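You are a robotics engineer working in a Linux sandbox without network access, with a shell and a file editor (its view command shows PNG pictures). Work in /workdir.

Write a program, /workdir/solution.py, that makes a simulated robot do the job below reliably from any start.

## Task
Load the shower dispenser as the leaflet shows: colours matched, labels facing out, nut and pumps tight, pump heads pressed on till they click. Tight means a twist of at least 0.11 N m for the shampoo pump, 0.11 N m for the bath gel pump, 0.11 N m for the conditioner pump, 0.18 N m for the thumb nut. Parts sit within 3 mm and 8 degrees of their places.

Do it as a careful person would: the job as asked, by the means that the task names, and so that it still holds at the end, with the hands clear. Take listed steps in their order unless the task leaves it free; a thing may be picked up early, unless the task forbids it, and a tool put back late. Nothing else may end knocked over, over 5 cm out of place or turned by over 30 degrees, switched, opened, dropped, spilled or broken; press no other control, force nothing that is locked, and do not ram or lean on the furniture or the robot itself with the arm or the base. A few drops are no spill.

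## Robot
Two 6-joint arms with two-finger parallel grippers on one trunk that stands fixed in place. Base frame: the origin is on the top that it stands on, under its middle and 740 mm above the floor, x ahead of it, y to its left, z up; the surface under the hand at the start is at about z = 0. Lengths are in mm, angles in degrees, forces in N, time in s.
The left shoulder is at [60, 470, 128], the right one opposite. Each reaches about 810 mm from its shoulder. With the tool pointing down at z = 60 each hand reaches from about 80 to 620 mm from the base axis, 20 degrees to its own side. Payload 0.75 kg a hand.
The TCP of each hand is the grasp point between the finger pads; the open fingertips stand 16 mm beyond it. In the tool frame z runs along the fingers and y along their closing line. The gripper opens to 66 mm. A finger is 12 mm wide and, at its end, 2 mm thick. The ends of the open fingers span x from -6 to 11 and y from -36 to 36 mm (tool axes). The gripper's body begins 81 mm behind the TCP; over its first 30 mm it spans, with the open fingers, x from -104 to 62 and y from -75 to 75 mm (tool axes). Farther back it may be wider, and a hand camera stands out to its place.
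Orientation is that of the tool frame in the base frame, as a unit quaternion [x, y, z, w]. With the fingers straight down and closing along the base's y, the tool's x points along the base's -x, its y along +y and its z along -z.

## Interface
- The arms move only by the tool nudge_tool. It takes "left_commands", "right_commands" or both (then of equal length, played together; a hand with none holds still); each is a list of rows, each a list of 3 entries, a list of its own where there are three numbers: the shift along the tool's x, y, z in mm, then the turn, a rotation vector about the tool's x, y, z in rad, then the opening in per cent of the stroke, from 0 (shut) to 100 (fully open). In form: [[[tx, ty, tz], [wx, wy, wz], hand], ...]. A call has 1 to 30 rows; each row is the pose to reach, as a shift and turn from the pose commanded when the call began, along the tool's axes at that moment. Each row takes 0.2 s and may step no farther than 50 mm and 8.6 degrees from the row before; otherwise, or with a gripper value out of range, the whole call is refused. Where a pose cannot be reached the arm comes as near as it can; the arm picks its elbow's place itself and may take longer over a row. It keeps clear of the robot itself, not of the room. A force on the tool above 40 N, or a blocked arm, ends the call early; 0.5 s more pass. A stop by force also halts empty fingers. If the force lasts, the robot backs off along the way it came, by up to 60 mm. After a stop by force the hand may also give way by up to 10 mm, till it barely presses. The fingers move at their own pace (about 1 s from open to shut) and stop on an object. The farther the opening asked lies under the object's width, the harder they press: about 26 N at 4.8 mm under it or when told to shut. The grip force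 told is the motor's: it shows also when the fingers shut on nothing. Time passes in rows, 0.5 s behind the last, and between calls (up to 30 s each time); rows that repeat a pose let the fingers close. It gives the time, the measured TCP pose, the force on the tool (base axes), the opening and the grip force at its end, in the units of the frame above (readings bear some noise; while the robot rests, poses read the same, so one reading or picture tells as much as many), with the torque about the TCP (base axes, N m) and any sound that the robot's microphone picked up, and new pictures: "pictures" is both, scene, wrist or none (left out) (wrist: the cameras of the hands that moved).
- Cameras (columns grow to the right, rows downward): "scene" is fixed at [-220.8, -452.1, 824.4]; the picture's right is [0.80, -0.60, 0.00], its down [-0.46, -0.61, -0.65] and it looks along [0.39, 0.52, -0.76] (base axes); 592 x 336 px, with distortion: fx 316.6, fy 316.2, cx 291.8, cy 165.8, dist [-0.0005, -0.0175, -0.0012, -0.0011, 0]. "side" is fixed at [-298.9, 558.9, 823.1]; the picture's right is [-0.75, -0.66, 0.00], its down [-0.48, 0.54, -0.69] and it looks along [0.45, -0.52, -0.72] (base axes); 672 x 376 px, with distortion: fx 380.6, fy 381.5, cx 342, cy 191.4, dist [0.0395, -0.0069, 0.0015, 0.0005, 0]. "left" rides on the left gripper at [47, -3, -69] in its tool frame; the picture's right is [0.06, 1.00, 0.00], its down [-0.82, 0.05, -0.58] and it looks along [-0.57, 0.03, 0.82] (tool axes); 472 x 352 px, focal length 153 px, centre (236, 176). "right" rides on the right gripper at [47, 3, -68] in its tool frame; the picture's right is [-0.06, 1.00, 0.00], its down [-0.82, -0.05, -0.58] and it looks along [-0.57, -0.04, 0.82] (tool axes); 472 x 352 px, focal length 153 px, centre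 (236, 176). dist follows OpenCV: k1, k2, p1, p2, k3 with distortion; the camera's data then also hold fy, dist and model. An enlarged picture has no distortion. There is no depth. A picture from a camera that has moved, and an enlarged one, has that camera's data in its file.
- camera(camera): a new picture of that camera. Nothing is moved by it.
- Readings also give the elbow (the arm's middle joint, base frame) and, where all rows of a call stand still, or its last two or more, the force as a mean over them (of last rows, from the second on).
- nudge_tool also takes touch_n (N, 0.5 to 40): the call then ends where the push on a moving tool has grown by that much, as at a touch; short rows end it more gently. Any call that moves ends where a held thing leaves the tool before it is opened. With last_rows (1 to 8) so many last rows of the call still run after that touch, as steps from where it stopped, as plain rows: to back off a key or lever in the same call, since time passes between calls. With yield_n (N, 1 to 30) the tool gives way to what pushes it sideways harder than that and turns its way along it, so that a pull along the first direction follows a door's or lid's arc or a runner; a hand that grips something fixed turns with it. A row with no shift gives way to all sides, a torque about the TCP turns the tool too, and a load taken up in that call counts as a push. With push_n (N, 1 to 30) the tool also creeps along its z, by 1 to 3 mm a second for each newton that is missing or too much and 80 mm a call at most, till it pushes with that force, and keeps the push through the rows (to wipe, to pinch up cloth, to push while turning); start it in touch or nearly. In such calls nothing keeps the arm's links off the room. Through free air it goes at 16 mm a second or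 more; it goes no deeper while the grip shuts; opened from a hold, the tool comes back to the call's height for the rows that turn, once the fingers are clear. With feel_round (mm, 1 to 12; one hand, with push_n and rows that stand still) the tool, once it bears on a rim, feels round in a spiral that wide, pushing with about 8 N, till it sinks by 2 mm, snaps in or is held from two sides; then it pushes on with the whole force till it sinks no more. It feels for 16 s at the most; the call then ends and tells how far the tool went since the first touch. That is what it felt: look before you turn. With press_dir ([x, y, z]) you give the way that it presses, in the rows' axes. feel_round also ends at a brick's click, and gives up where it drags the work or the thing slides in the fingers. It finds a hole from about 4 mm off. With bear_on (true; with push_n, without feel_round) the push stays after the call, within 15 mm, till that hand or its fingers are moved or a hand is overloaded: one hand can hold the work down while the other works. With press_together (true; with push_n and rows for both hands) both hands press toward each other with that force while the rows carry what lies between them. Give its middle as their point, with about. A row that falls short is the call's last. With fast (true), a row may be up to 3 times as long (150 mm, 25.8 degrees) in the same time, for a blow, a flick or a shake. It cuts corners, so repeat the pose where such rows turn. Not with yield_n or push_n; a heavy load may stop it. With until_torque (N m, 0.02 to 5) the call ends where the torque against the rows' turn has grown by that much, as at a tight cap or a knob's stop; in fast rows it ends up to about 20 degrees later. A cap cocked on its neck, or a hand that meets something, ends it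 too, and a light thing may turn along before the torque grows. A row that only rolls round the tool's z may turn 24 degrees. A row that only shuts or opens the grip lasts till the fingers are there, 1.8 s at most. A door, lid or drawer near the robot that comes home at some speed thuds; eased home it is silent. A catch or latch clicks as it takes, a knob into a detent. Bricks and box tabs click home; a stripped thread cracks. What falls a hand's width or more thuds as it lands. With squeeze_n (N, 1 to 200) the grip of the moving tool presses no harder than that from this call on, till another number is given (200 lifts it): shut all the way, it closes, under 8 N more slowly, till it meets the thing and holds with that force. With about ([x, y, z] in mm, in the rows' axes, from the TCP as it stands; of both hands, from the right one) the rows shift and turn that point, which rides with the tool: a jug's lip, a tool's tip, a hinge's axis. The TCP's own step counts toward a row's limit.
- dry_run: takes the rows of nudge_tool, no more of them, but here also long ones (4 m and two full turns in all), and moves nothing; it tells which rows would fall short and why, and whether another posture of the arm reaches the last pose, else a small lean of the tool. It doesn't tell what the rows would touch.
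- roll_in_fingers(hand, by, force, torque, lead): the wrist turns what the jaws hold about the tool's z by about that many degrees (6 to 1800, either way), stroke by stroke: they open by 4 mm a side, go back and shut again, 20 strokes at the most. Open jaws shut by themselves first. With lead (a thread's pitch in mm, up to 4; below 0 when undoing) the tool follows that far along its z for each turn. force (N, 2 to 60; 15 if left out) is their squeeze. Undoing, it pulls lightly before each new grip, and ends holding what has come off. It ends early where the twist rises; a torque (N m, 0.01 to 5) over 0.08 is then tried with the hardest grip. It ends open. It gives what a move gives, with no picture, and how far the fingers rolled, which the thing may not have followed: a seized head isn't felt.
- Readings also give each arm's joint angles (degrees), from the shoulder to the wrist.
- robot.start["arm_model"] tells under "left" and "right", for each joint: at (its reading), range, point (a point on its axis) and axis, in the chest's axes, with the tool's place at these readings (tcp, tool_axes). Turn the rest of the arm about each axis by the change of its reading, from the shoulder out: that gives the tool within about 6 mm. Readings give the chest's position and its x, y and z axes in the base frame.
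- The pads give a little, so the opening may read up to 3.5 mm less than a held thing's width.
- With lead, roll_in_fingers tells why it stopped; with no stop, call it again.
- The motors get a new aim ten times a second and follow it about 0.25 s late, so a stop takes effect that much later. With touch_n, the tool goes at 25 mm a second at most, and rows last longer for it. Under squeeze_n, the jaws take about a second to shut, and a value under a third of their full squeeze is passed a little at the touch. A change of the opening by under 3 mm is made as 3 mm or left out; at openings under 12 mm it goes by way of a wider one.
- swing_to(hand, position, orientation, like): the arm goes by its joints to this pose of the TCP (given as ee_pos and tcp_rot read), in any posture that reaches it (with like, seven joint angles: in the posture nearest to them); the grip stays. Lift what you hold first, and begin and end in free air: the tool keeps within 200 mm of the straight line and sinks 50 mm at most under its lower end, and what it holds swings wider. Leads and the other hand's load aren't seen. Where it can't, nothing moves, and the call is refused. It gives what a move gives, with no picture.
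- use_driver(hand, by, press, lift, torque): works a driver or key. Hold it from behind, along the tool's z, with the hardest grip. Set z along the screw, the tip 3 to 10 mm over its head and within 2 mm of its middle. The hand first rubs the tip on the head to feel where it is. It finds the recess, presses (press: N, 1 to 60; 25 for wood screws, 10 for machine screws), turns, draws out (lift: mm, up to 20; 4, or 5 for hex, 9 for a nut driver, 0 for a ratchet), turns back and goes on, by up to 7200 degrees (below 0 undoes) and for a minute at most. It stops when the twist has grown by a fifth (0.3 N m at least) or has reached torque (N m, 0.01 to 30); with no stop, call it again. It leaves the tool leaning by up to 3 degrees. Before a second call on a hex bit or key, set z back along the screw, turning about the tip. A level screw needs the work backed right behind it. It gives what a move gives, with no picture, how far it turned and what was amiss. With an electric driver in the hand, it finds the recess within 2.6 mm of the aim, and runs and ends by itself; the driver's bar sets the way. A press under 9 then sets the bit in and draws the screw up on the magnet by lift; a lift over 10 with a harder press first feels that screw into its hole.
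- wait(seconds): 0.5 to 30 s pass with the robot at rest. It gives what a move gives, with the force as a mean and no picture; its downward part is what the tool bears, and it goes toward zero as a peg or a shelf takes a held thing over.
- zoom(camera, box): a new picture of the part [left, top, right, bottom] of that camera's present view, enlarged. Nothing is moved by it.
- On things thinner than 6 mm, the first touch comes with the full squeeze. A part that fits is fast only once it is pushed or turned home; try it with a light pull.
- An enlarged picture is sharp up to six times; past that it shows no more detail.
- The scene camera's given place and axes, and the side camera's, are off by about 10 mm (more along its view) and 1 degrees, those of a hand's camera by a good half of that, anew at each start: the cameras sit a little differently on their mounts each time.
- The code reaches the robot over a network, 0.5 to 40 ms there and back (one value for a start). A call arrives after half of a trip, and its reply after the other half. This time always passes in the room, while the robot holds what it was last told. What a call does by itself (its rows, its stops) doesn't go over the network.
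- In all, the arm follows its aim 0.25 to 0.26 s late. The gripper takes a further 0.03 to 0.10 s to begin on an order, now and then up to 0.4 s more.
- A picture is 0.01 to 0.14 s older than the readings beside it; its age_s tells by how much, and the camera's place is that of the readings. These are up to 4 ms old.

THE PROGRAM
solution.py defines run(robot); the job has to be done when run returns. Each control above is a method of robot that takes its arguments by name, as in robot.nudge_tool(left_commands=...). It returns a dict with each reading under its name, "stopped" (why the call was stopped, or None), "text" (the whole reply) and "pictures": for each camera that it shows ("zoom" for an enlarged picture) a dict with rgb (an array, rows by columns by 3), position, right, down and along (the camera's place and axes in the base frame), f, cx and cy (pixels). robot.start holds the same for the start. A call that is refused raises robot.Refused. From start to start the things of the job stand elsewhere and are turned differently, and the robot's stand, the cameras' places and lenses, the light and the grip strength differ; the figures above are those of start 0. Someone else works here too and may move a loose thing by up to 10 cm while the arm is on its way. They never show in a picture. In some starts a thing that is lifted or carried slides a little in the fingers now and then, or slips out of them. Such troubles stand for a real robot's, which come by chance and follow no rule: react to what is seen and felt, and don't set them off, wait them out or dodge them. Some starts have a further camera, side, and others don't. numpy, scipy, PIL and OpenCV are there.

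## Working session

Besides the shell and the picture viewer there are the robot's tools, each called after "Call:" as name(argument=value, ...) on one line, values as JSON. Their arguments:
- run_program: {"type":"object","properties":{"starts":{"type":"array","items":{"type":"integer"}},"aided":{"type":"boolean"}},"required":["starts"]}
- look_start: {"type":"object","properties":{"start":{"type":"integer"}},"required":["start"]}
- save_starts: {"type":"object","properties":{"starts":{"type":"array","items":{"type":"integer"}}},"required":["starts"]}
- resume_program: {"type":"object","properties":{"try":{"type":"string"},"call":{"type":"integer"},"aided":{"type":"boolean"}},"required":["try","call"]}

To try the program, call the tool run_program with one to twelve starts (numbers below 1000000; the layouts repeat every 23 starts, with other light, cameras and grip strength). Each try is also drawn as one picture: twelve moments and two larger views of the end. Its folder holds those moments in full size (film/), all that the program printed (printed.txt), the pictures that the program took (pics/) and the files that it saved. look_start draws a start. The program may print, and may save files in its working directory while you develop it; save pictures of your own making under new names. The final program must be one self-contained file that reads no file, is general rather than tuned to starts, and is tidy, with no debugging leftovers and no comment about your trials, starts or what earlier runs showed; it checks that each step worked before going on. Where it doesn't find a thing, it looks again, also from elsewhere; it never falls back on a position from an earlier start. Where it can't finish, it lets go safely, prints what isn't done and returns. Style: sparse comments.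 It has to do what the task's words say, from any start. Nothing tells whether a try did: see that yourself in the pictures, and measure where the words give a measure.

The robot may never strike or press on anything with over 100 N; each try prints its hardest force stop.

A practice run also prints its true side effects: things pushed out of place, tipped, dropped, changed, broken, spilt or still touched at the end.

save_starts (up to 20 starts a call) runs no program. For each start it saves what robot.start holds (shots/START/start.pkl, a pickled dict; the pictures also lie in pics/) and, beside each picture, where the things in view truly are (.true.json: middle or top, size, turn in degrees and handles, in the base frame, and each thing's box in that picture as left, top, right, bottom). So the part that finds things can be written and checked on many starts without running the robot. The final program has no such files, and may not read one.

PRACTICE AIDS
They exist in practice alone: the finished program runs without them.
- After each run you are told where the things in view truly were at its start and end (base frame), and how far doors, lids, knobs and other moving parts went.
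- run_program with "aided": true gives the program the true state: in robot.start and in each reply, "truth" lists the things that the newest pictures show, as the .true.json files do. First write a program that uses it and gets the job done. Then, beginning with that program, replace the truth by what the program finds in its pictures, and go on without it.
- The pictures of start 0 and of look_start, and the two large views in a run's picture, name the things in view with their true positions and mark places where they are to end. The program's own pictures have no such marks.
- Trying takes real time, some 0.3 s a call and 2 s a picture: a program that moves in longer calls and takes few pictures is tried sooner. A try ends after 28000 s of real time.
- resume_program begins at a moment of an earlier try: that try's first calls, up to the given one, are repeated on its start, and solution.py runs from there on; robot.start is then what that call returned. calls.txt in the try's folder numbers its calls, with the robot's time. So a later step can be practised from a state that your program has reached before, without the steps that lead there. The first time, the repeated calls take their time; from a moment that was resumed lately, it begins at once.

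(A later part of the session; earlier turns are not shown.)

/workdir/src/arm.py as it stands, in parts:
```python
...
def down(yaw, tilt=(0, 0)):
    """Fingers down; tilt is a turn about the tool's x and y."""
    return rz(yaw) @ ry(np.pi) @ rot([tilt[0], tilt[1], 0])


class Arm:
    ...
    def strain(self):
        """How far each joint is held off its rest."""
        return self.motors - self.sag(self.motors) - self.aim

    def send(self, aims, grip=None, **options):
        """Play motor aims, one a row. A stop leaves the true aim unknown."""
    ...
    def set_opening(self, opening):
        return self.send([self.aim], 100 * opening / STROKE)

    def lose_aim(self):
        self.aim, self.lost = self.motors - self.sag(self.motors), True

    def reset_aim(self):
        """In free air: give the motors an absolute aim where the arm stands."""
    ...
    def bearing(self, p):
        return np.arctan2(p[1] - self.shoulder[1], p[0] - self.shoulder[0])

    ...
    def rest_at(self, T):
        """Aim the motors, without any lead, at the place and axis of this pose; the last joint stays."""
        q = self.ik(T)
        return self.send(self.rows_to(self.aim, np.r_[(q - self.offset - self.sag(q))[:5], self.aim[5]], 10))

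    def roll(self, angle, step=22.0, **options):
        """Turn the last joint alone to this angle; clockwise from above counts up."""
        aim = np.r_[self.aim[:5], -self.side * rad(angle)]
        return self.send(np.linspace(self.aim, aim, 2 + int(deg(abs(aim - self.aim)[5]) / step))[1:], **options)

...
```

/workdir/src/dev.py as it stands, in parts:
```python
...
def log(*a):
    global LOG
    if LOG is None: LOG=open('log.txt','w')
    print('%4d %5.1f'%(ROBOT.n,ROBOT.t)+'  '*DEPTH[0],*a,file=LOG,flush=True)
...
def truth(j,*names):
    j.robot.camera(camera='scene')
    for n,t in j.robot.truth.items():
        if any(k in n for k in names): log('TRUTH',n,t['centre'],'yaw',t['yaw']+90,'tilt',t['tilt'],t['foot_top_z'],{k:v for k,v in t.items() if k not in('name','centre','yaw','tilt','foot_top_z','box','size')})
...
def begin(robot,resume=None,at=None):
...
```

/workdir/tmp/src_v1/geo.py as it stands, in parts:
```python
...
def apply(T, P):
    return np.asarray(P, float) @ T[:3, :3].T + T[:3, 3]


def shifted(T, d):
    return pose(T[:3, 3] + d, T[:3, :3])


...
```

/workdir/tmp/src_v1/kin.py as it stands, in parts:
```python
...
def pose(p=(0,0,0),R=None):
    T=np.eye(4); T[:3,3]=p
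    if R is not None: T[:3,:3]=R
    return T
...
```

```bash
cd /workdir; cat src/geo.py src/vis.py src/dev.py src/devlog.py
```

```text
import functools
import itertools
from types import SimpleNamespace

import cv2
import numpy as np
from scipy.spatial import ConvexHull, cKDTree
from scipy.spatial.transform import Rotation

rad, deg, norm = np.radians, np.degrees, np.linalg.norm


# ---------------------------------------------------------------- geometry

def rot(v):
    return cv2.Rodrigues(np.asarray(v, float))[0]


def rotvec(R):
    return Rotation.from_matrix(R).as_rotvec()


def rx(a):
    return rot([a, 0, 0])


def ry(a):
    return rot([0, a, 0])


def rz(a):
    return rot([0, 0, a])


def pose(p=(0, 0, 0), R=None):
    T = np.eye(4)
    T[:3, 3] = p
    if R is not None:
        T[:3, :3] = R
    return T


def inv(T):
    return pose(-T[:3, :3].T @ T[:3, 3], T[:3, :3].T)


def apply(T, P):
    return np.asarray(P, float) @ T[:3, :3].T + T[:3, 3]


def shifted(T, d):
    return pose(T[:3, 3] + d, T[:3, :3])


def motion(x, pivot):
    """Shift x[:3] and turn x[3:] about the pivot, as a transform."""
    R = rot(x[3:])
    return pose(pivot + x[:3] - R @ pivot, R)


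def gap(A, B):
    """Shift and turn that take pose B to pose A."""
    return np.r_[A[:3, 3] - B[:3, 3], rotvec(A[:3, :3] @ B[:3, :3].T)]


def skew(v):
    return np.array([[0, -v[2], v[1]], [v[2], 0, -v[0]], [-v[1], v[0], 0]])


def lever(d):
    """Refers a small shift and turn to a point that lies d farther on."""
    A = np.eye(6)
    A[:3, 3:] = -skew(d)
    return A


def spread(xy, z, tilt, turn):
    return np.diag(np.square([xy, xy, z, rad(tilt), rad(tilt), rad(turn)]))


def heading(T):
    return np.arctan2(T[1, 0], T[0, 0])


def lean(T):
    return deg(np.arccos(np.clip(T[2, 2], -1, 1)))


def wrap(a):
    return (a + np.pi) % (2 * np.pi) - np.pi


def ramp(x, lo, hi):
    return np.clip((x - lo) / (hi - lo), 0, 1)
from geo import *


# ---------------------------------------------------------------- shapes

class Solid:
    """Convex piece. It hides what is behind it; with rim, its outline is an edge."""

    def __init__(self, points, rim=True):
        self.points, self.rim = np.asarray(points, float), rim
        self.planes = np.unique(ConvexHull(self.points).equations.round(4), axis=0)
        self.mid = (self.points.min(0) + self.points.max(0)) / 2
        self.radius = norm(self.points - self.mid, axis=1).max()

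    def crossed(self, eye, P, grow):
        """Where the rays from the eye (0) to the points (1) enter it; inf if they miss."""
        out = np.full(len(P), np.inf)
        d = P - eye
        near = norm(np.cross(d, self.mid - eye), axis=1) < (self.radius + grow + 1) * norm(d, axis=1)
        if near.any():
            rate = d[near] @ self.planes[:, :3].T
            t = (grow - self.planes[:, :3] @ eye - self.planes[:, 3]) / np.where(abs(rate) < 1e-9, 1e-9, rate)
            enter, leave = np.where(rate < -1e-9, t, 0).max(1), np.where(rate >= -1e-9, t, np.inf).min(1)
            out[near] = np.where(enter < leave, enter, np.inf)
        return out


class Shape:
    """Convex pieces and sharp edges; an edge is (from, to, normal of each face, outline only). A plate may have holes."""

    def __init__(self, solids, edges=(), holes=()):
        self.solids, self.holes = solids, holes
        self.edges = np.array([np.hstack(e) for e in edges]).reshape(-1, 13)
        self.points = np.vstack([s.points for s in solids])

    def distance(self, P):
        """At most the distance of each point from the shape; below zero inside it."""
        out = np.full(len(P), np.inf)
        for s in self.solids:
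            d = norm(P - s.mid, axis=1) - s.radius
            near = d < 30
            d[near] = np.maximum(d[near], (P[near] @ s.planes[:, :3].T + s.planes[:, 3]).max(1))
            out = np.minimum(out, d)
        return out

    def cloud(self, count, near=-np.inf, far=0.0):
        """Scattered points at a distance between near and far."""
        pad = np.array([far, far, 0])
        P = np.random.default_rng(0).uniform(self.points.min(0) - pad, self.points.max(0) + pad, (20 * count, 3))
        d = self.distance(P)
        return P[(d > near) & (d < far)][:count]


def ring(r, z, at=(0, 0), n=32):
    a = np.arange(n) * 2 * np.pi / n
    r = r * (1 + np.pi ** 2 / 3 / n ** 2)
    return np.c_[at[0] + r * np.cos(a), at[1] + r * np.sin(a), np.full(n, z)]


def oblong(x0, x1, y0, y1, z, r=0.0):
    a = np.linspace(0, np.pi / 2, 4 if r else 1)
    corners = [(x1 - r, y1 - r), (x0 + r, y1 - r), (x0 + r, y0 + r), (x1 - r, y0 + r)]
    return np.array([(x + r * np.cos(b), y + r * np.sin(b), z)
                     for k, (x, y) in enumerate(corners) for b in a + k * np.pi / 2])


def turned(profile, at=(0, 0), rim=True):
    return Solid(np.vstack([ring(r, z, at) for r, z in profile]), rim)


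def block(x0, x1, y0, y1, z0, z1, r=0.0, rim=True):
    return Solid(np.vstack([oblong(x0, x1, y0, y1, z, r) for z in (z0, z1)]), rim)


def border(loop, first=(0, 1), second=(1, 0), outline=False):
    """Edges of a level loop (anticlockwise); each face's normal is given as (outward, up)."""
    edges = []
    for a, b in zip(loop, np.roll(loop, -1, 0)):
        out = np.cross(b - a, [0, 0, 1]) / norm(b - a)
        edges.append((a, b, *(n[0] * out + [0, 0, n[1]] for n in (first, second)), outline))
    return edges


class Thing:
    def __init__(self, shape, T, tint=None):
        self.shape, self.T, self.tint = shape, T, tint

    def at(self, T):
        return Thing(self.shape, T, self.tint)

    def corners(self):
        return apply(self.T, self.shape.points)

    def hides(self, eye, P, grow):
        Ti = inv(self.T)
        eye, P = apply(Ti, eye), apply(Ti, P)
        hidden = np.min([s.crossed(eye, P, grow) for s in self.shape.solids], 0) < 1
        for at, r in self.shape.holes:
            t = np.minimum((np.unique(self.shape.points[:, 2])[:, None] - eye[2]) / np.minimum(P[:, 2] - eye[2], -1e-3), 1)
            hidden &= (norm(eye[:2] + t[..., None] * (P - eye)[:, :2] - at, axis=2) > r - grow).any(0)
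        return hidden

    def distance(self, P):
        return self.shape.distance(apply(inv(self.T), P)).min()


# ---------------------------------------------------------------- pictures

def table_colour(images):
    """Log red/green, green/blue and brightness of the commonest light colour."""
    c = np.log(np.concatenate([cv2.blur(np.float32(im), (3, 3))[:150:2, ::2].reshape(-1, 3) for im in images]) + 4)
    c = np.c_[c[:, 0] - c[:, 1], c[:, 1] - c[:, 2], c.max(1)]
    c = c[c[:, 2] > np.percentile(c[:, 2], 45)]
    usual = np.median(c, 0)
    return np.median(c[norm(c[:, :2] - usual[:2], axis=1) < 0.08], 0)


def edge_field(rgb, blur):
    """Edge directions as doubled angles, so that dark-to-light and light-to-dark add up."""
    grey = np.log(cv2.GaussianBlur(rgb.mean(2), (0, 0), 0.7) + 25)
    g = cv2.Sobel(grey, cv2.CV_32F, 1, 0) + 1j * cv2.Sobel(grey, cv2.CV_32F, 0, 1)
    g = g * g / (abs(g) ** 2 + 0.1)
    return cv2.GaussianBlur(np.float32(np.dstack([g.real, g.imag])), (0, 0), blur)


class Picture:
    def __init__(self, data, table=(0.07, 0.19, 4.9)):
        self.rgb = np.asarray(data['rgb'], np.float32)
        self.h, self.w = self.rgb.shape[:2]
        self.f, self.centre = data['f'], np.array([data['cx'], data['cy']]) - 0.5
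        self.T = pose(data['position'], Rotation.from_matrix(np.c_[data['right'], data['down'], data['along']]).as_matrix())
        self.table, self.masks = table, {}

    @property
    def eye(self):
        return self.T[:3, 3]

    def project(self, P):
        c = apply(inv(self.T), P)
        return self.centre + self.f * c[..., :2] / np.maximum(c[..., 2:], 1)

    def ray(self, uv):
        uv = (np.asarray(uv, float) - self.centre) / self.f
        return np.concatenate([uv, np.ones_like(uv[..., :1])], -1) @ self.T[:3, :3].T

    def on_level(self, uv, z):
        d = self.ray(uv)
        return self.eye + d * (z - self.eye[2]) / np.minimum(d[..., 2:], -1e-3)

    def inside(self, uv, margin=2):
        return (uv >= margin).all(-1) & (uv[..., 0] < self.w - 1 - margin) & (uv[..., 1] < self.h - 1 - margin)

    def sample(self, image, uv):
        uv = np.asarray(uv, np.float32)
        return cv2.remap(image, uv[..., 0], uv[..., 1], cv2.INTER_LINEAR, borderMode=cv2.BORDER_REPLICATE)

    def chroma(self):
        """Log red/green, green/blue and brightness, each against the table's."""
        if 'chroma' not in self.masks:
            c = np.log(cv2.GaussianBlur(self.rgb, (0, 0), 0.8) + 4)
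            self.masks['chroma'] = (c[..., 0] - c[..., 1] - float(self.table[0]), c[..., 1] - c[..., 2] - float(self.table[1]),
                                    c.max(2) - float(self.table[2]))
        return self.masks['chroma']

    def mask(self, tint):
        if tint not in self.masks:
            a, b, light = self.chroma()
            redder = a - 0.28 * np.minimum(b, 1)
            self.masks[tint] = np.float32({
                'green': lambda: ramp(0.35 * b - a, 0.06, 0.3) * ramp(-a, 0, 0.06) * ramp(b, -0.05, 0.1),
                'orange': lambda: ramp(a + 0.35 * b, 0.1, 0.6) * ramp(b, 0, 0.12) * ramp(redder, 0, 0.08),
                'pink': lambda: ramp(a, 0.08, 0.3) * ramp(0.3 * a - b, 0, 0.1),
                'brass': lambda: ramp(b, 0.15, 0.55) * ramp(a, -0.05, 0) * ramp(-redder, -0.09, -0.02),
                'wood': lambda: ramp(a, 0.06, 0.15) * ramp(b, 0.05, 0.15) * ramp(-b, -0.6, -0.4),
                'black': lambda: 0.45 * ramp(-light, 0.3, 1.6) * ramp(-b, -0.6, -0.4) + 0.55 * ramp(-np.hypot(a, b + 0.15), -0.5, -0.3)
                * np.maximum(ramp(-b, 0.04, 0.13) * ramp(-a, -0.12, -0.05) * ramp(-light, 0, 0.4), ramp(-light, 1, 1.4)),
            }[tint]())
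        return self.masks[tint]


# ---------------------------------------------------------------- fitting shapes to pictures

def outline(thing, pic, others=(), step=4.0):
    """Visible edge points of a thing, their normals in the picture, and which border on the background."""
    shape, eye = thing.shape, apply(inv(thing.T), pic.eye)
    e = shape.edges
    first, second = (((eye - e[:, :3]) * e[:, k:k + 3]).sum(1) > 0 for k in (6, 9))
    keep = np.where(e[:, 12] > 0, first != second, first | second)
    A, B, outer = [e[keep, :3]], [e[keep, 3:6]], [e[keep, 12] > 0]
    away = [e[keep, 6:9] + e[keep, 9:12]]
    for s in shape.solids:
        P = apply(thing.T, s.points)
        if s.rim and ((P - pic.eye) @ pic.T[:3, 2]).min() > 5:
            loop = s.points[cv2.convexHull(np.float32(pic.project(P)), returnPoints=False)[:, 0]]
            A, B = A + [loop], B + [np.roll(loop, -1, 0)]
            outer, away = outer + [np.ones(len(loop), bool)], away + [(loop + B[-1]) / 2 - s.mid]
    A, B, outer, away = (np.concatenate(x) for x in (A, B, outer, away))
    a, b = pic.project(apply(thing.T, A)), pic.project(apply(thing.T, B))
    length = np.minimum(norm(b - a, axis=1), 900)
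    ends = np.cumsum(length)
    if not len(ends) or ends[-1] < 2 * step:
        return np.zeros((0, 3)), np.zeros((0, 2)), np.zeros(0, bool)
    along = np.arange(step / 2, ends[-1], step)
    i = np.searchsorted(ends, along)
    Q = B[i] + (A[i] - B[i]) * ((ends[i] - along) / length[i])[:, None]
    P = apply(thing.T, Q)
    uv = pic.project(P)
    normal = (b - a)[i][:, ::-1] * [1, -1] / norm((b - a)[i], axis=1)[:, None]
    side = (pic.project(apply(thing.T, Q + 0.01 * away[i])) - uv) * normal
    normal *= np.where(side.sum(1) < 0, -1, 1)[:, None]
    ok = pic.inside(uv, 4) & ((P - pic.eye) @ pic.T[:3, 2] > 10)
    P, Q, normal, outer = P[ok], Q[ok], normal[ok], outer[i][ok]
    ok = np.ones(len(P), bool)
    if len(P) and not shape.holes:
        enter = np.min([s.crossed(eye, Q, -0.3) for s in shape.solids], 0)
        ok, outer = enter > 1, outer & np.isinf(enter)
    for other in others:
        if ok.any():
            ok[ok] = ~other.hides(pic.eye, P[ok], 0.7)
    return P[ok], normal[ok], outer[ok]


def pixel_rates(pic, P, pivot):
    """Change of each point's pixel with a shift and turn about the pivot: n x 2 x 6."""
    c = apply(inv(pic.T), P)
    R = pic.T[:3, :3].T
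    G = pic.f / c[:, 2, None, None] * (R[None, :2] - (c[:, :2] / c[:, 2:])[:, :, None] * R[None, 2:])
    return np.concatenate([G, np.cross((P - pivot)[:, None], G)], 2)


def edge_peaks(pic, uv, normal, outer, tint, reach):
    """The likeliest edges across each point: their offsets and weights, n x 4."""
    s = np.arange(-reach - 1, reach + 1.01, 0.5)
    line = uv[:, None] + s[None, :, None] * normal[:, None]
    along = normal[:, None, ::-1] * [1, -1]
    c = sum(pic.sample(pic.rgb, line + k * along) for k in (-1.3, 0, 1.3)) / 3
    c = cv2.GaussianBlur(c, (7, 1), 1.0)
    g = norm(c[:, 2:] - c[:, :-2], axis=2)
    lo, mid, hi = g[:, :-2], g[:, 1:-1], g[:, 2:]
    s = s[2:-2]
    contrast = mid / (30 + c[:, 2:-2].mean(2))
    weight = ramp(contrast, 0.025, 0.16) * (mid > lo) * (mid >= hi)
    if tint:
        within, beyond = (pic.sample(pic.mask(tint), line[:, 2:-2] + k * normal[:, None]) for k in (-2.5, 2.5))
        ends = 2 * ramp(within - beyond, 0.05, 0.45) * (1 - 0.7 * ramp(beyond, 0.45, 0.85))
        weight = weight * (0.03 + np.where(outer[:, None], ends, 0.6 * np.maximum(within, beyond)))
    offset = s + 0.25 * (hi - lo) / np.maximum(2 * mid - lo - hi, 1e-3)
    best = np.argsort(-weight * np.exp(-0.5 * (s / reach) ** 2), 1)[:, :4]
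    return np.take_along_axis(offset, best, 1), np.take_along_axis(weight, best, 1)


class Fit:
    """move: correction of the things; cov: its covariance at the pivot; share: part of the edges found."""

    def __init__(self, x, pivot, cov, info, share, count):
        self.x, self.pivot, self.cov, self.info, self.share, self.count = x, pivot, cov, info, share, count
        self.move = motion(x, pivot)


def rough_fit(things, pics, cov, pivot, others=(), tries=300):
    """Search the whole spread for the move that best lays the outlines round their colour."""
    rng = np.random.default_rng(0)
    x, scatter = np.zeros(6), np.linalg.cholesky(cov)
    prior, best = np.linalg.inv(cov), 0.0
    for stage in range(4):
        trials = x + np.vstack([np.zeros(6), rng.normal(size=(tries, 6)) @ scatter.T])
        R = Rotation.from_rotvec(trials[:, 3:]).as_matrix()
        score, count = np.zeros(len(trials)), 0
        D = motion(x, pivot)
        for pic in pics:
            for thing in things:
                P, normal, outer = outline(thing.at(D @ thing.T), pic, others, 5.0)
                keep = np.flatnonzero(outer | (thing.tint is None))
                keep = keep[::1 + len(keep) // 160]
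                if len(keep) < 5:
                    continue
                P, normal = apply(inv(D), P[keep]), normal[keep]
                uv = pic.project((P - pivot) @ R.transpose(0, 2, 1) + pivot + trials[:, None, :3])
                blur = float(np.clip(0.3 * norm(uv.std(0), axis=1).mean(), 1.2, 0.25 * norm(uv[0].std(0)) + 1.2))
                if thing.tint:
                    m = cv2.GaussianBlur(pic.mask(thing.tint), (0, 0), blur)
                    score += (pic.sample(m, uv - 1.5 * blur * normal) - pic.sample(m, uv + 1.5 * blur * normal)).sum(1)
                else:
                    doubled = np.c_[normal[:, 0] ** 2 - normal[:, 1] ** 2, 2 * normal.prod(1)]
                    score += 2 * (pic.sample(edge_field(pic.rgb, 0.5 * blur), uv) * doubled).sum((1, 2))
                count += len(keep)
        if not count:
            return np.zeros(6), 0.0
        score = score / count - 0.004 * ((trials @ prior) * trials).sum(1)
        elite = trials[np.argsort(-score)[:12]]
        x, best = elite[:3].mean(0) if stage else elite[0], score.max()
        scatter = np.linalg.cholesky(0.8 * np.cov(elite.T) + 0.12 * scatter @ scatter.T)
    return x, best


def fit(things, pics, cov, pivot=None, others=(), rough=False, width=None):
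    """Move a rigid group of things so that its edges lie on those in the pictures."""
    pivot = things[0].T[:3, 3].copy() if pivot is None else np.asarray(pivot, float)
    x = rough_fit(things, pics, cov, pivot, others)[0] if rough else np.zeros(6)
    prior = np.linalg.inv(cov)
    info, share, count = np.zeros((6, 6)), 0.0, 0
    for stage in range(3):
        D = motion(x, pivot)
        group = [t.at(D @ t.T) for t in things]
        rows = []
        for pic in pics:
            for t in group:
                P, normal, outer = outline(t, pic, [o for o in group if o is not t] + list(others))
                if len(P):
                    J = np.einsum('nk,nkj->nj', normal, pixel_rates(pic, P, pivot + x[:3]))
                    if width is None:
                        width = 3.0 if rough else float(np.clip(np.sqrt(((J @ cov) * J).sum(1)).mean(), 1.5, 12))
                    rows.append((J, *edge_peaks(pic, pic.project(P), normal, outer, t.tint, int(2.5 * width) + 2)))
        if not rows:
            return Fit(np.zeros(6), pivot, cov, np.zeros((6, 6)), 0.0, 0)
        J, offset, weight = (np.concatenate(v) for v in zip(*rows))
        count, dx = len(J), np.zeros(6)
        last = max(1.0, 0.45 * width) if stage < 2 else 0.8
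        for sigma in np.geomspace(width, last, 8):
            miss = offset - (J @ dx)[:, None]
            w = weight * np.exp(-0.5 * (miss / sigma) ** 2)
            w = w / (w.sum(1, keepdims=True) + 0.08) / (1 + count / 150)
            info = (J.T * w.sum(1)) @ J
            dx += np.linalg.solve(info + prior, J.T @ (w * miss).sum(1) - prior @ (x + dx))
        share = float((((abs(offset - (J @ dx)[:, None]) < 1.5) * weight).max(1) > 0.1).mean())
        x = np.r_[x[:3] + dx[:3], rotvec(rot(dx[3:]) @ rot(x[3:]))]
        width = max(1.3, last)
    return Fit(x, pivot, np.linalg.inv(info + prior), info, share, count)
import sys,os,time,pickle,json,traceback
import job,cell,find,calib,vis
from job import *
from devvis import draw
np.set_printoptions(suppress=True,linewidth=220,precision=2)
class Proxy:
    def __init__(s,robot,n=0): s._r=robot; s.start=robot.start; s.Refused=robot.Refused; s.n=n; s.t=0; s.truth={}; s.spent=0; s.calls=[]
    def __getattr__(s,n):
        f=getattr(s._r,n)
        def g(**k):
            s.n+=1; t0=time.time(); r=f(**k); s.spent+=time.time()-t0; s.t=r.get('time_s',s.t)
            for t in r.get('truth') or []: s.truth[t['name']]=t
            txt=r.get('text',''); s.calls.append((s.n,n,k,{a:b for a,b in r.items() if a not in('pictures','truth')}))
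            extra=[l for l in txt.split('\n') if l and not l.startswith(('left','right','time','chest','picture','Picture'))]
            if n not in('zoom','camera') and (r.get('stopped') or n in('roll_in_fingers','dry_run') or 'out of reach' in txt or 'sound' in txt or 'heard' in txt): log('  !',n,str(r.get('stopped'))[:90],[e for e in extra if not e.startswith('stopped')])
            return r
        return g
LOG=None; ROBOT=None; DEPTH=[0]; NP=[0]; SAVE=True
def log(*a):
    global LOG
    if LOG is None: LOG=open('log.txt','w')
    print('%4d %5.1f'%(ROBOT.n,ROBOT.t)+'  '*DEPTH[0],*a,file=LOG,flush=True)
def G(g): return '[%s | %s]'%(' '.join('%.1f'%v for v in g[:3]),' '.join('%.1f'%v for v in deg(g[3:])))
_fit=vis.fit
def tfit(things,pics,cov,pivot=None,others=(),rough=False,width=None):
    f=_fit(things,pics,cov,pivot,others,rough,width); NP[0]+=1; who=sys._getframe(1).f_code.co_name
    log('fit#%d'%NP[0],who,things[0].tint,'R' if rough else '','%.2f n%d'%(f.share,f.count),G(f.x),'sd',G(np.sqrt(np.diag(f.cov))))
    if SAVE:
        os.makedirs('fits',exist_ok=True)
        cv2.imwrite('fits/%03d.jpg'%NP[0],np.hstack([draw(p,[t.at(f.move@t.T) for t in things],others,1) for p in pics]),[1,88])
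        if SAVE>1: pickle.dump(([(t.T,t.tint,t.shape) for t in things],[(np.uint8(p.rgb),p.T,p.f,p.centre,p.table) for p in pics],cov,pivot,[(o.T,o.tint,o.shape) for o in others],rough,f.x),open('fits/%03d.pkl'%NP[0],'wb'))
    return f
for m in(job,cell,find,calib): m.fit=tfit
def show(x):
    if isinstance(x,(Part,Arm)): return x.name
    if isinstance(x,np.ndarray): return 'T(%s y%.0f l%.0f)'%(x[:3,3].round(1),deg(heading(x)),lean(x)) if x.shape==(4,4) else G(x) if x.shape==(6,) else str(x) if x.size<8 else '..'
    if isinstance(x,(tuple,list)): return '('+', '.join(show(v) for v in x[:4])+')'
    return '%.1f'%x if isinstance(x,float) else str(x)[:90] if isinstance(x,(str,int,bool,np.bool_,type(None),Exception)) else '..'
def trace(cls,name,after=None,head=True):
    f=getattr(cls,name)
    def g(self,*a,**k):
        if head: log('>',name,*map(show,a))
        DEPTH[0]+=head
        try: r=f(self,*a,**k)
        finally: DEPTH[0]-=head
        if after: log('<',name,after(self,r,*a,**k))
        return r
    setattr(cls,name,g)
SKIP='things nearest gaps stance seat tour base go look visit spot see_base park steps note mate dispenser label_signs plan stroke_start view locate'.split()
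for c in(Cell,Job):
    for n in list(vars(c)):
        if callable(vars(c)[n]) and not n.startswith('_') and n not in SKIP: trace(c,n,(lambda s,r,*a,**k:show(r)) if n in('plan_to_seat','slide_in','press') else None,n not in('home','look_in_hand','plan_to_seat'))
trace(Job,'home',lambda s,r,arm,*a,**k:'miss '+G(arm.miss(r,arm.hold[:3,3]))+' hold '+show(arm.hold)+' op %.1f'%arm.opening,False)
trace(Cell,'spot',lambda s,r,p,*a,**k:p.name+' '+show(p.T),False)
trace(Cell,'go',lambda s,r,arm,goal,*a,**k:arm.name+' '+show(goal)+' q%s'%deg(arm.q).round(),False)
trace(Arm,'settle',lambda s,r,goal,point=(0,0,0),*a,**k:str(r)+' '+G(s.miss(goal,point)),False)
trace(Arm,'set_opening',lambda s,r,o:'%.1f -> %.1f %.0fN'%(o,s.opening,s.squeeze),False)
_correct=Arm.correct
def correct(s,goal,point=(0,0,0),*a,**k):
    e,q0,s0,a0=s.miss(goal,point),s.motors.copy(),s.strain(),s.aim.copy(); r=_correct(s,goal,point,*a,**k)
    if FINELOG: log('   fine',G(e),'want',deg(s.want),'got',deg(s.motors-q0),'s0',deg(s0),'s1',deg(s.strain()))
    return r
Arm.correct=correct; FINELOG=True
def truth(j,*names):
    j.robot.camera(camera='scene')
    for n,t in j.robot.truth.items():
        if any(k in n for k in names): log('TRUTH',n,t['centre'],'yaw',t['yaw']+90,'tilt',t['tilt'],t['foot_top_z'],{k:v for k,v in t.items() if k not in('name','centre','yaw','tilt','foot_top_z','box','size')})
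def note(j,part,*a):
    arm=j.active; t=[t for t in arm.reply.get('truth') or [] if t['name'].endswith(part.name)]
    t=[t for n,t in j.robot.truth.items() if n.endswith(part.name)]
    log('note',sys._getframe(1).f_code.co_name,*[np.round(x,2) for x in a],'tq',arm.twist,'s6 %.2f'%deg(arm.strain())[5],'F',arm.reply[arm.name+'_ft_force'],*(t and (t[0]['centre'],t[0]['foot_top_z'],t[0]['yaw']+90,t[0]['tilt'])))
Job.note=note
def attach(j,robot):
    j.robot=robot
    for a in j.arms: a.robot=robot
def checkpoint(j,name):
    r=j.robot; attach(j,None)
    for p in j.shots+[q for x in j.parts.values() for q in x.shots]: p.masks={}
    for v in j.calib.views: v[0].masks={}
    try: pickle.dump((j,r.n),open(f'ck_{name}.pkl','wb'))
    finally: attach(j,r)
    log('== checkpoint',name,'call',r.n)
def begin(robot,resume=None,at=None):
    global ROBOT
    if resume:
        j,n=pickle.load(open(resume,'rb')); ROBOT=Proxy(robot,n); attach(j,ROBOT)
        for p in j.parts.values(): p.kind=KINDS[p.sort]; p.shape=p.kind.whole
        if at: ROBOT.n=at
        for a in j.arms: a.read(robot.start)
        return j
    ROBOT=Proxy(robot); return Job(ROBOT)

def main(robot,resume=None,at=None,only=None):
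    t0=time.time(); j=begin(robot,resume,at); out='ok'
    try:
        if not resume: j.survey(); j.order=j.steps(); j.done=[]; checkpoint(j,'survey')
        for p in j.order:
            if p in j.done or (only and p.sort not in only): continue
            j.do(p); j.done.append(p); checkpoint(j,p.sort+'_'+p.tint)
        j.park(j.active)
    except Exception: log(traceback.format_exc()); out=traceback.format_exc()[-200:]
    pickle.dump(j.robot.calls,open('calls.pkl','wb'))
    print(out,'real',round(time.time()-t0),'in calls',round(j.robot.spent),time.strftime('%H:%M:%S',time.gmtime(t0)))
import pickle,time,cv2,numpy as np
class Log:
    def __init__(s,robot,keep=True):
        s._r=robot; s.start=robot.start; s.Refused=robot.Refused; s.log=[('start',{},robot.start,{})]; s.note={}; s.keep=keep
    def __getattr__(s,n):
        f=getattr(s._r,n)
        def g(**k):
            r=f(**k); s.log.append((n,k,r,dict(s.note))); return r
        return g
    def save(s,f='log.pkl'): pickle.dump(s.log,open(f,'wb'))
```

```bash
cd /workdir; cat solution.py; cat tmp/lg.sh; cat tmp/sub.py; ls runs | tail -12; du -sh runs; df -h . | tail -1; cat runs/024*/log.txt | head -80
```

```text
import sys; sys.path.insert(0,'/workdir/src')
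import dev
from dev import *
dev.SAVE=1; dev.FINELOG=False
def run(robot):
    j=begin(robot,'/workdir/runs/022_start22/ck_pump_green.pkl',723); arm=j.active=j.arms[1]; part=j.parts['pump','orange']
    def tr():
        j.robot.camera(camera='right'); t=j.robot.truth['bath gel pump']; return t['yaw']+90,t['foot_top_z'],t['centre'][:2]
    try:
        arm.grip=58; arm.lose_aim(); arm.reset_aim()
        p=apply(j.calib.base,[0,0,119.7+19+2.2]); G0=pose(p+[-.5,.5,0],down(arm.bearing(p)))
        for d in [(0,0,0),(0,0,-3.5),(0,0,3),(4,0,0),(-4,0,0),(0,5,0),(0,-5,0),(0,0,-8),(0,0,0)]:
            arm.set_opening(39); arm.reset_aim(); arm.rest_at(G0); arm.roll(-60); a=arm.T[:3,3]; arm.set_opening(0); b=arm.T[:3,3]
            y=tr(); arm.rest_at(shifted(G0,d)); log('== cond',d,'open',a-p,'shut',b-p,'pushed',arm.T[:3,3]-p,y,arm.opening)
            out=[]
            for k in range(1,11):
                arm.roll(-60+12*k,4); out.append('%.1f'%deg(-arm.strain()[5]))
                if -deg(arm.strain()[5])>1.5: break
            log('   strain',*out,tr(),'at',arm.T[:3,3]-p,arm.opening)
            arm.rest_at(G0); arm.roll(-60,12); log('   back',tr())
    except Exception: log(traceback.format_exc())
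    pickle.dump(j.robot.calls,open('calls.pkl','wb'))
#!/bin/bash
# usage: lg.sh RUN [from-pattern]
f=$(ls -d /workdir/runs/$1* | tail -1)/log.txt
if [ -n "$2" ]; then sed -n "/$2/,\$p" $f; else cat $f; fi | grep -v 'look_in_hand.* R ' | grep -v '  fine ' | sed 's/ sd \[.*//; s/   */ /g' | cut -c1-${W:-220}
def sub(f,a,b,n=1):
    f='/workdir/src/'+f if '/' not in f else f
    s=open(f).read(); assert s.count(a)==n,(f,a[:70],s.count(a)); open(f,'w').write(s.replace(a,b))
def cut(f,a,b,new):
    """replace from the start of a up to (not including) b"""
    f='/workdir/src/'+f if '/' not in f else f
    s=open(f).read(); assert s.count(a)==1,(f,a[:70],s.count(a)); i=s.index(a); k=s.index(b,i+1) if b else len(s); open(f,'w').write(s[:i]+new+s[k:])
016_start4
017_start4
018_start4
019_start4
020_start4
021_start4
022_start0
022_start1
022_start10
022_start22
023_start22
024_start22
5.0G	runs
/dev/vda        252G  6.6G   75G   9% /
 725 649.3 < set_opening 39.0 -> 38.6 0N
 728 653.7 < set_opening 0.0 -> 29.6 27N
 730 654.5 == cond (0, 0, 0) open [ 0.53  0.48 -1.91] shut [ 0.33  0.49 -1.91] pushed [ 0.34  0.5  -1.93] (195.0, [18.0, 156.0], [160.0, 1.0]) 29.6
 732 655.6    strain 2.4 (187.0, [18.0, 156.0], [160.0, 0.0]) at [ 0.45 -0.32 -1.99] 29.8
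 735 657.1    back (195.0, [18.0, 156.0], [160.0, 0.0])
 736 658.0 < set_opening 39.0 -> 39.7 0N
 739 660.4 < set_opening 0.0 -> 29.6 27N
 741 661.2 == cond (0, 0, -3.5) open [ 0.52 -0.25 -1.5 ] shut [ 0.34 -0.05 -1.42] pushed [ 0.34  0.18 -1.49] (195.0, [18.0, 156.0], [160.0, 0.0]) 29.6
 752 674.2    strain 0.6 0.3 0.4 0.3 0.3 0.4 0.4 0.6 0.1 0.3 (75.0, [17.0, 155.0], [160.0, 1.0]) at [-3.04  0.78 -2.21] 29.6
 755 677.6    back (184.0, [18.0, 156.0], [160.0, 0.0])
 756 678.5 < set_opening 39.0 -> 39.0 0N
 759 680.9 < set_opening 0.0 -> 29.1 27N
 761 681.7 == cond (0, 0, 3) open [ 0.63  0.04 -0.89] shut [ 0.41  0.14 -0.79] pushed [ 0.31  0.02 -0.8 ] (184.0, [18.0, 156.0], [160.0, 0.0]) 29.1
 763 682.8    strain 2.8 (179.0, [18.0, 156.0], [160.0, 0.0]) at [ 0.52 -1.01 -0.86] 29.3
 766 684.3    back (188.0, [18.0, 156.0], [160.0, 0.0])
 767 685.2 < set_opening 39.0 -> 39.1 0N
 770 687.6 < set_opening 0.0 -> 29.1 28N
 772 688.3 == cond (4, 0, 0) open [ 0.71 -0.36 -0.22] shut [ 0.43  0.15 -0.21] pushed [ 0.53  0.17 -0.23] (188.0, [18.0, 156.0], [160.0, 0.0]) 29.1
 774 689.5    strain 2.8 (182.0, [18.0, 156.0], [160.0, 0.0]) at [ 1.2  -0.75 -0.19] 29.3
 777 690.9    back (188.0, [18.0, 156.0], [161.0, 1.0])
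 778 691.9 < set_opening 39.0 -> 39.1 0N
 781 694.3 < set_opening 0.0 -> 29.1 27N
 783 695.0 == cond (-4, 0, 0) open [ 1.3   0.06 -1.42] shut [ 1.03  0.29 -1.24] pushed [ 0.85  0.37 -1.24] (188.0, [18.0, 156.0], [161.0, 1.0]) 29.1
 785 696.1    strain 2.7 (184.0, [18.0, 156.0], [160.0, 0.0]) at [ 1.23 -1.03 -1.21] 29.3
 788 697.6    back (189.0, [18.0, 156.0], [160.0, 1.0])
 789 698.6 < set_opening 39.0 -> 39.1 0N
 792 701.0 < set_opening 0.0 -> 29.1 27N
 794 701.8 == cond (0, 5, 0) open [ 1.71 -0.24 -1.4 ] shut [ 1.01 -0.54 -1.3 ] pushed [ 1.12 -0.04 -1.36] (189.0, [18.0, 156.0], [160.0, 0.0]) 29.1
 796 702.9    strain 2.1 (187.0, [18.0, 156.0], [160.0, 1.0]) at [ 1.53 -0.73 -1.29] 29.1
 799 704.4    back (197.0, [18.0, 156.0], [160.0, 1.0])
 800 705.4 < set_opening 39.0 -> 39.0 0N
 803 707.7 < set_opening 0.0 -> 29.4 27N
 805 708.5 == cond (0, -5, 0) open [ 1.32  0.06 -0.99] shut [ 1.13  0.15 -1.09] pushed [ 0.82 -1.64 -1.25] (196.0, [18.0, 156.0], [160.0, 1.0]) 29.3
 816 720.9    strain 0.3 0.3 0.5 0.7 0.4 0.4 0.4 0.5 0.5 1.1 (80.0, [17.0, 155.0], [160.0, 0.0]) at [-4.94 -1.61 -1.93] 29.1
 819 724.2    back (191.0, [18.0, 156.0], [160.0, 0.0])
 820 725.2 < set_opening 39.0 -> 38.6 0N
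 823 727.5 < set_opening 0.0 -> 29.4 27N
 825 728.3 == cond (0, 0, -8) open [ 0.23 -0.46  0.41] shut [0.51 0.04 0.28] pushed [0.44 0.25 0.11] (190.0, [18.0, 156.0], [160.0, 0.0]) 29.3
 827 729.4    strain 2.8 (186.0, [18.0, 156.0], [160.0, 1.0]) at [ 0.6  -0.45  0.24] 29.6
 830 730.9    back (193.0, [18.0, 156.0], [160.0, 0.0])
 831 731.8 < set_opening 39.0 -> 39.1 0N
 834 734.2 < set_opening 0.0 -> 29.4 27N
 836 735.0 == cond (0, 0, 0) open [ 0.81 -0.95  0.58] shut [ 0.62 -0.33  0.66] pushed [ 0.62 -0.33  0.56] (193.0, [18.0, 156.0], [160.0, 0.0]) 29.4
 838 736.1    strain 2.7 (187.0, [18.0, 156.0], [160.0, 0.0]) at [ 1.11 -1.23  0.29] 29.4
 841 737.6    back (196.0, [18.0, 156.0], [160.0, 0.0])
```

```bash
cd /workdir; cat > solution.py <<'E'
import sys; sys.path.insert(0,'/workdir/src')
import dev
from dev import *
dev.SAVE=1; dev.FINELOG=False
def run(robot):
    j=begin(robot,'/workdir/runs/022_start22/ck_pump_green.pkl',723); arm=j.active=j.arms[1]; part=j.parts['pump','orange']
    def tr():
        j.robot.camera(camera='right'); t=j.robot.truth['bath gel pump']; return t['yaw']+90,t['foot_top_z'],t['centre'][:2]
    try:
        arm.grip=58; arm.lose_aim(); arm.reset_aim()
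        p=apply(j.calib.base,[0,0,119.7+19+2.2]); G0=pose(p+[-.5,.5,0],down(arm.bearing(p)))
        for sq,w0 in (200,-60),(8,-60),(200,20),(14,20):
            arm.set_opening(39); arm.reset_aim(); arm.rest_at(G0); arm.roll(w0); arm.send([arm.aim],0,squeeze_n=sq); arm.send([arm.aim]*3)
            arm.roll(w0-12); log('== squeeze',sq,arm.squeeze,arm.opening,tr(),arm.T[:3,3]-p)
            for d in [(0,0,0)]+[(r*np.cos(a),r*np.sin(a),0) for r in (6,) for a in rad(np.arange(0,360,60))]+[(0,0,-6),(0,0,6)]:
                arm.rest_at(shifted(G0,d)); out=[]
                for k in (10,20):
                    arm.roll(w0+k,5); out.append('%.1f'%deg(-arm.strain()[5]))
                    if -deg(arm.strain()[5])>1.5: break
                log('  ',np.round(d),'strain',*out,tr(),'at',arm.T[:3,3]-p,arm.opening,arm.reply['right_ft_force'])
                arm.roll(w0-12,12)
    except Exception: log(traceback.format_exc())
    pickle.dump(j.robot.calls,open('calls.pkl','wb'))
E
```

```text
(no output)
```

Call:
resume_program(try="runs/022_start22", call=723, aided=true)

```text
start 22: the program ran to its end; ended at 835 s after 206 calls; force stops 0; side effects: hk pump b is still touched; picture: runs/025_start22/film.png
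truly, at the start (base frame, mm): square shampoo bottle middle [149.0, 283.0, 63.0], turned -77.0 degrees; square bath gel bottle middle [201.0, 202.0, 63.0], turned -103.0 degrees; square conditioner bottle middle [252.0, 396.0, 63.0], turned -86.0 degrees; locking yoke middle [17.0, 247.0, 19.0], turned -71.0 degrees; thumb nut middle [159.0, -148.0, 8.0], turned -103.0 degrees; shampoo pump middle [220.0, -332.0, 79.0], turned -90.0 degrees; bath gel pump middle [220.0, -208.0, 79.0], turned -90.0 degrees; conditioner pump middle [220.0, -270.0, 79.0], turned -90.0 degrees; shampoo pump head middle [66.0, -126.0, 11.0], turned -54.0 degrees; bath gel pump head middle [86.0, -352.0, 11.0], turned -84.0 degrees; conditioner pump head middle [66.0, -220.0, 11.0], turned -68.0 degrees; leaflet middle [443.0, 12.0, 133.0], turned -109.0 degrees
truly, at the end (base frame, mm): square shampoo bottle middle [160.0, 60.0, 71.0], turned -91.0 degrees; square bath gel bottle middle [160.0, 0.0, 71.0], turned -89.0 degrees; square conditioner bottle middle [160.0, -60.0, 71.0], turned -90.0 degrees; locking yoke middle [182.0, 1.0, 116.0], turned -90.0 degrees; shampoo pump middle [160.0, 60.0, 85.0], turned -131.0 degrees; bath gel pump middle [160.0, 0.0, 88.0], turned 147.0 degrees; conditioner pump middle [220.0, -270.0, 79.0], turned -90.0 degrees; shampoo pump head middle [66.0, -126.0, 11.0], turned -54.0 degrees; bath gel pump head middle [86.0, -352.0, 11.0], turned -84.0 degrees; conditioner pump head middle [66.0, -220.0, 11.0], turned -68.0 degrees; leaflet middle [443.0, 12.0, 133.0], turned -109.0 degrees
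```

```bash
cd /workdir; cat runs/025*/log.txt | cut -c1-200; ls runs/025_start22
```

```text
 725 649.4 < set_opening 39.0 -> 38.6 0N
 731 655.4 == squeeze 200 27.2 29.8 (205.0, [18.0, 156.0], [160.0, 0.0]) [-0.26  0.78 -1.12]
 734 657.7    [0 0 0] strain 2.5 (187.0, [18.0, 156.0], [160.0, 0.0]) at [-0.56  0.46 -1.21] 29.8 [0.7, 1.8, 0.0]
 738 660.9    [6. 0. 0.] strain 2.5 (187.0, [18.0, 156.0], [160.0, 0.0]) at [-0.16  0.37 -1.2 ] 29.8 [-0.3, -1.8, 0.4]
 742 664.2    [3. 5. 0.] strain 2.3 (189.0, [18.0, 156.0], [160.0, 1.0]) at [-0.46  1.93 -1.43] 29.8 [-2.5, -12.3, -1.3]
 747 668.5    [-3.  5.  0.] strain 0.6 0.4 (172.0, [18.0, 156.0], [161.0, 1.0]) at [-0.84  3.03 -1.37] 29.6 [0.5, 1.1, 2.6]
 752 673.0    [-6.  0.  0.] strain 0.8 0.6 (172.0, [18.0, 156.0], [160.0, 0.0]) at [-1.84  1.59 -1.23] 29.6 [1.3, 4.5, 0.0]
 757 677.5    [-3. -5.  0.] strain 0.6 0.3 (172.0, [18.0, 156.0], [160.0, 0.0]) at [-2.15  1.14 -1.61] 29.6 [4.0, 15.0, 0.4]
 762 682.1    [ 3. -5.  0.] strain 0.6 0.4 (170.0, [18.0, 156.0], [160.0, 0.0]) at [-2.13  0.49 -1.3 ] 29.4 [-0.1, 9.2, 0.2]
 767 686.6    [ 0  0 -6] strain 0.4 0.5 (167.0, [18.0, 156.0], [160.0, 0.0]) at [-0.85  0.32 -1.48] 29.1 [-1.9, -4.8, 1.2]
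 772 691.5    [0 0 6] strain 0.5 0.7 (166.0, [18.0, 156.0], [160.0, 0.0]) at [-0.98  0.46 -1.24] 29.1 [-1.3, -3.3, -8.9]
 774 693.6 < set_opening 39.0 -> 39.1 0N
 780 698.8 == squeeze 8 6.5 29.8 (198.0, [18.0, 156.0], [160.0, 0.0]) [-1.75  1.27 -3.27]
 784 702.2    [0 0 0] strain 0.9 0.4 (192.0, [18.0, 156.0], [160.0, 0.0]) at [-0.96  0.86 -2.89] 29.6 [1.7, 5.3, -0.6]
 789 706.7    [6. 0. 0.] strain 0.4 1.1 (201.0, [18.0, 156.0], [161.0, 1.0]) at [ 1.41 -0.75 -2.66] 29.8 [-3.5, -14.8, -2.3]
 794 711.3    [3. 5. 0.] strain 1.2 0.2 (197.0, [18.0, 156.0], [161.0, 1.0]) at [ 0.4   1.71 -1.82] 29.6 [-3.9, -15.7, -0.6]
 799 715.9    [-3.  5.  0.] strain 1.2 1.1 (199.0, [18.0, 156.0], [160.0, 0.0]) at [-2.34  3.37 -1.67] 30.0 [0.4, -3.4, -0.6]
 804 720.6    [-6.  0.  0.] strain 0.5 0.5 (192.0, [18.0, 156.0], [160.0, 0.0]) at [-3.09  3.75 -1.11] 29.8 [2.0, 9.7, -2.7]
 809 725.2    [-3. -5.  0.] strain 0.6 0.3 (193.0, [18.0, 156.0], [160.0, 0.0]) at [-2.3   1.29 -1.33] 29.8 [3.6, 21.5, 2.2]
 814 729.8    [ 3. -5.  0.] strain 0.2 0.3 (192.0, [18.0, 156.0], [160.0, 0.0]) at [-1.05 -0.79 -0.57] 29.6 [-1.6, 2.1, -5.6]
 819 734.5    [ 0  0 -6] strain 0.8 1.3 (199.0, [18.0, 156.0], [160.0, 0.0]) at [-0.74  0.4  -0.58] 29.8 [0.0, -3.5, 2.8]
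 824 739.2    [0 0 6] strain 0.1 0.5 (193.0, [18.0, 156.0], [160.0, -1.0]) at [-1.15 -0.03  0.51] 29.8 [-0.2, 1.4, -5.6]
 826 741.3 < set_opening 39.0 -> 38.8 0N
 832 746.3 == squeeze 200 27.1 29.1 (235.0, [18.0, 156.0], [161.0, 1.0]) [-0.55  1.67  0.4 ]
 836 749.9    [0 0 0] strain 0.5 0.8 (204.0, [18.0, 156.0], [160.0, 1.0]) at [-0.84  1.55  0.09] 29.1 [1.6, 5.7, 1.9]
 841 754.5    [6. 0. 0.] strain 0.4 0.8 (204.0, [18.0, 156.0], [161.0, 1.0]) at [-0.27  1.14  0.36] 29.1 [-2.3, -8.4, 0.6]
 846 759.1    [3. 5. 0.] strain 0.7 0.5 (204.0, [18.0, 156.0], [161.0, 1.0]) at [-0.27  2.07  0.36] 29.1 [-4.3, -17.9, 0.6]
 851 763.6    [-3.  5.  0.] strain 0.7 0.4 (204.0, [18.0, 156.0], [161.0, 1.0]) at [-0.37  2.44  0.25] 29.1 [1.0, -1.3, 3.4]
 856 768.1    [-6.  0.  0.] strain 0.5 0.7 (204.0, [18.0, 156.0], [160.0, 0.0]) at [-1.35  0.85  0.33] 29.1 [0.3, -1.8, -0.1]
 861 772.7    [-3. -5.  0.] strain 0.3 0.5 (204.0, [18.0, 156.0], [160.0, 0.0]) at [-1.44 -0.12  0.18] 29.1 [3.2, 13.3, -0.3]
 866 777.3    [ 3. -5.  0.] strain 0.4 0.7 (204.0, [18.0, 156.0], [160.0, 0.0]) at [-1.35 -0.52  0.2 ] 29.1 [-2.2, -0.8, -2.2]
 871 781.9    [ 0  0 -6] strain 0.4 1.2 (205.0, [18.0, 156.0], [160.0, 0.0]) at [-0.66  1.13  0.3 ] 29.1 [0.0, -3.6, 2.8]
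 876 786.7    [0 0 6] strain 0.5 0.4 (204.0, [18.0, 156.0], [160.0, -1.0]) at [-1.07 -0.13  0.32] 29.1 [-1.8, -10.0, -12.2]
 878 788.7 < set_opening 39.0 -> 39.0 0N
 884 793.2 == squeeze 14 12.0 30.0 (245.0, [18.0, 157.0], [160.0, 0.0]) [-0.75  1.33  0.38]
 888 796.6    [0 0 0] strain 0.6 0.3 (214.0, [18.0, 156.0], [160.0, 0.0]) at [-0.37  1.27  0.19] 30.0 [-0.5, -7.1, -0.6]
 893 801.2    [6. 0. 0.] strain 0.1 0.5 (213.0, [18.0, 156.0], [161.0, 0.0]) at [0.33 1.14 0.39] 30.0 [-2.6, -4.9, 0.3]
 898 806.0    [3. 5. 0.] strain 0.3 0.7 (214.0, [18.0, 156.0], [161.0, 1.0]) at [0.8  2.07 0.46] 30.0 [-4.3, -16.4, 0.5]
 903 810.5    [-3.  5.  0.] strain 0.4 0.3 (213.0, [18.0, 156.0], [161.0, 1.0]) at [0.45 3.14 0.3 ] 30.0 [3.0, 6.1, 7.8]
 908 815.7    [-6.  0.  0.] strain 0.4 0.5 (213.0, [18.0, 156.0], [160.0, 0.0]) at [-0.35  1.26  0.04] 30.0 [3.7, 9.9, 4.6]
 913 820.2    [-3. -5.  0.] strain 0.2 0.4 (213.0, [18.0, 156.0], [160.0, 0.0]) at [-1.02  0.56  0.17] 30.0 [3.2, 9.3, -0.4]
 918 824.8    [ 3. -5.  0.] strain 0.5 0.5 (206.0, [18.0, 156.0], [160.0, -1.0]) at [-1.84 -1.2   0.11] 29.4 [0.8, 12.9, 2.5]
 923 829.4    [ 0  0 -6] strain 0.4 0.8 (206.0, [18.0, 156.0], [161.0, 1.0]) at [-1.24  0.19  0.11] 29.4 [-0.3, -2.1, 6.2]
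 928 834.2    [0 0 6] strain 0.9 1.2 (206.0, [18.0, 156.0], [160.0, -1.0]) at [-1.78 -0.75  0.36] 29.4 [-2.5, -13.8, -12.9]
calls.pkl
calls.txt
film
film.png
log.txt
pics
printed.txt
solution.py
```

```bash
cd /workdir; grep -n -v 'fit#\|settle' runs/022_start10/log.txt | cut -c1-260 | sed -n '1,200p' | grep -n -B8 -A12 -m1 'out of reach' ; grep -c 'out of reach' runs/022_start10/log.txt; grep 'spot' runs/022_start10/log.txt | head -12
```

```text
67-113: 108  96.7         < go right T([-10.9 -84.4 251.4] y-105 l180) q[101.   7.  77.  -0.  97.  26.]
68-116: 110  96.7         > find_label right bath gel bottle
69-117: 111  96.7       < plan_to_seat (6.3, left, T([-0.  -0.5 96.3] y-90 l160), T([0. 0. 0.] y0 l0))
70-118: 111  96.7       < plan_to_seat (6.3, left, T([-0.  -0.5 96.3] y-90 l160), T([0. 0. 0.] y0 l0))
71-119: 111  96.7       > take left bath gel bottle T([-0.  -0.5 96.3] y-90 l160)
72-120: 112 101.1         < go right T([ 290. -450.  320.] y180 l180) q[  5. -22.  94.  -0. 108.   5.]
73-121: 113 106.9         < go left T([ -29.2 -124.9  136.4] y75 l160) q[98. 39. 52.  3. 70. -8.]
74-125: 117 108.9           ! nudge_tool None []
75:126: 117 108.9   > recover bath gel bottle the left arm was stopped: out of reach
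76-127: 118 109.7     < set_opening 57.9 -> 57.9 0N
77-128: 119 111.0   > load bath gel bottle
78-129: 119 111.0     > bring bath gel bottle
79-130: 119 111.0       > inspect bath gel bottle
80-131: 121 117.6         < go left T([290. 450. 320.] y180 l180) q[  5. -22.  94.   0. 107.   5.]
81-132: 122 121.4         < go right T([-10.5 -84.  251.5] y-105 l180) q[101.   7.  77.   0.  96.  26.]
82-135: 124 121.4         > find_label right bath gel bottle
83-136: 125 121.4       < plan_to_seat (6.3, left, T([-0.  -0.5 96.3] y-90 l160), T([0. 0. 0.] y0 l0))
84-137: 125 121.4       < plan_to_seat (6.3, left, T([-0.  -0.5 96.3] y-90 l160), T([0. 0. 0.] y0 l0))
85-138: 125 121.4       > take left bath gel bottle T([-0.  -0.5 96.3] y-90 l160)
86-139: 126 125.7         < go right T([ 290. -450.  320.] y180 l180) q[  5. -22.  94.  -0. 108.   5.]
87-140: 127 131.5         < go left T([ -29.2 -124.8  136.6] y75 l160) q[98. 38. 52.  3. 70. -8.]
6
  57  55.5   < spot shampoo bottle T([  98.6 -318.8    0.7] y24 l0)
  57  55.5   < spot bath gel bottle T([ -30.  -126.2    0.4] y165 l0)
  57  55.5   < spot conditioner bottle T([  -3.8 -269.5    1.9] y124 l0)
  57  55.5   < spot shampoo pump T([ 79.2 284.4 115.1] y143 l0)
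  57  55.5   < spot bath gel pump T([ 79.2 159.4 114.4] y-145 l0)
  57  55.5   < spot conditioner pump T([ 79.7 222.8 115.2] y-114 l0)
  57  55.5   < spot yoke T([ 253.2 -341.5   10.4] y173 l0)
  57  55.5   < spot shampoo head T([235.2 100.4  -0.1] y173 l0)
  57  55.5   < spot bath gel head T([155.8 253.4   0.8] y179 l0)
  57  55.5   < spot conditioner head T([193.8 156.9  -0.2] y175 l0)
  57  55.5   < spot nut T([318.7  43.2  -0.6] y90 l0)
```

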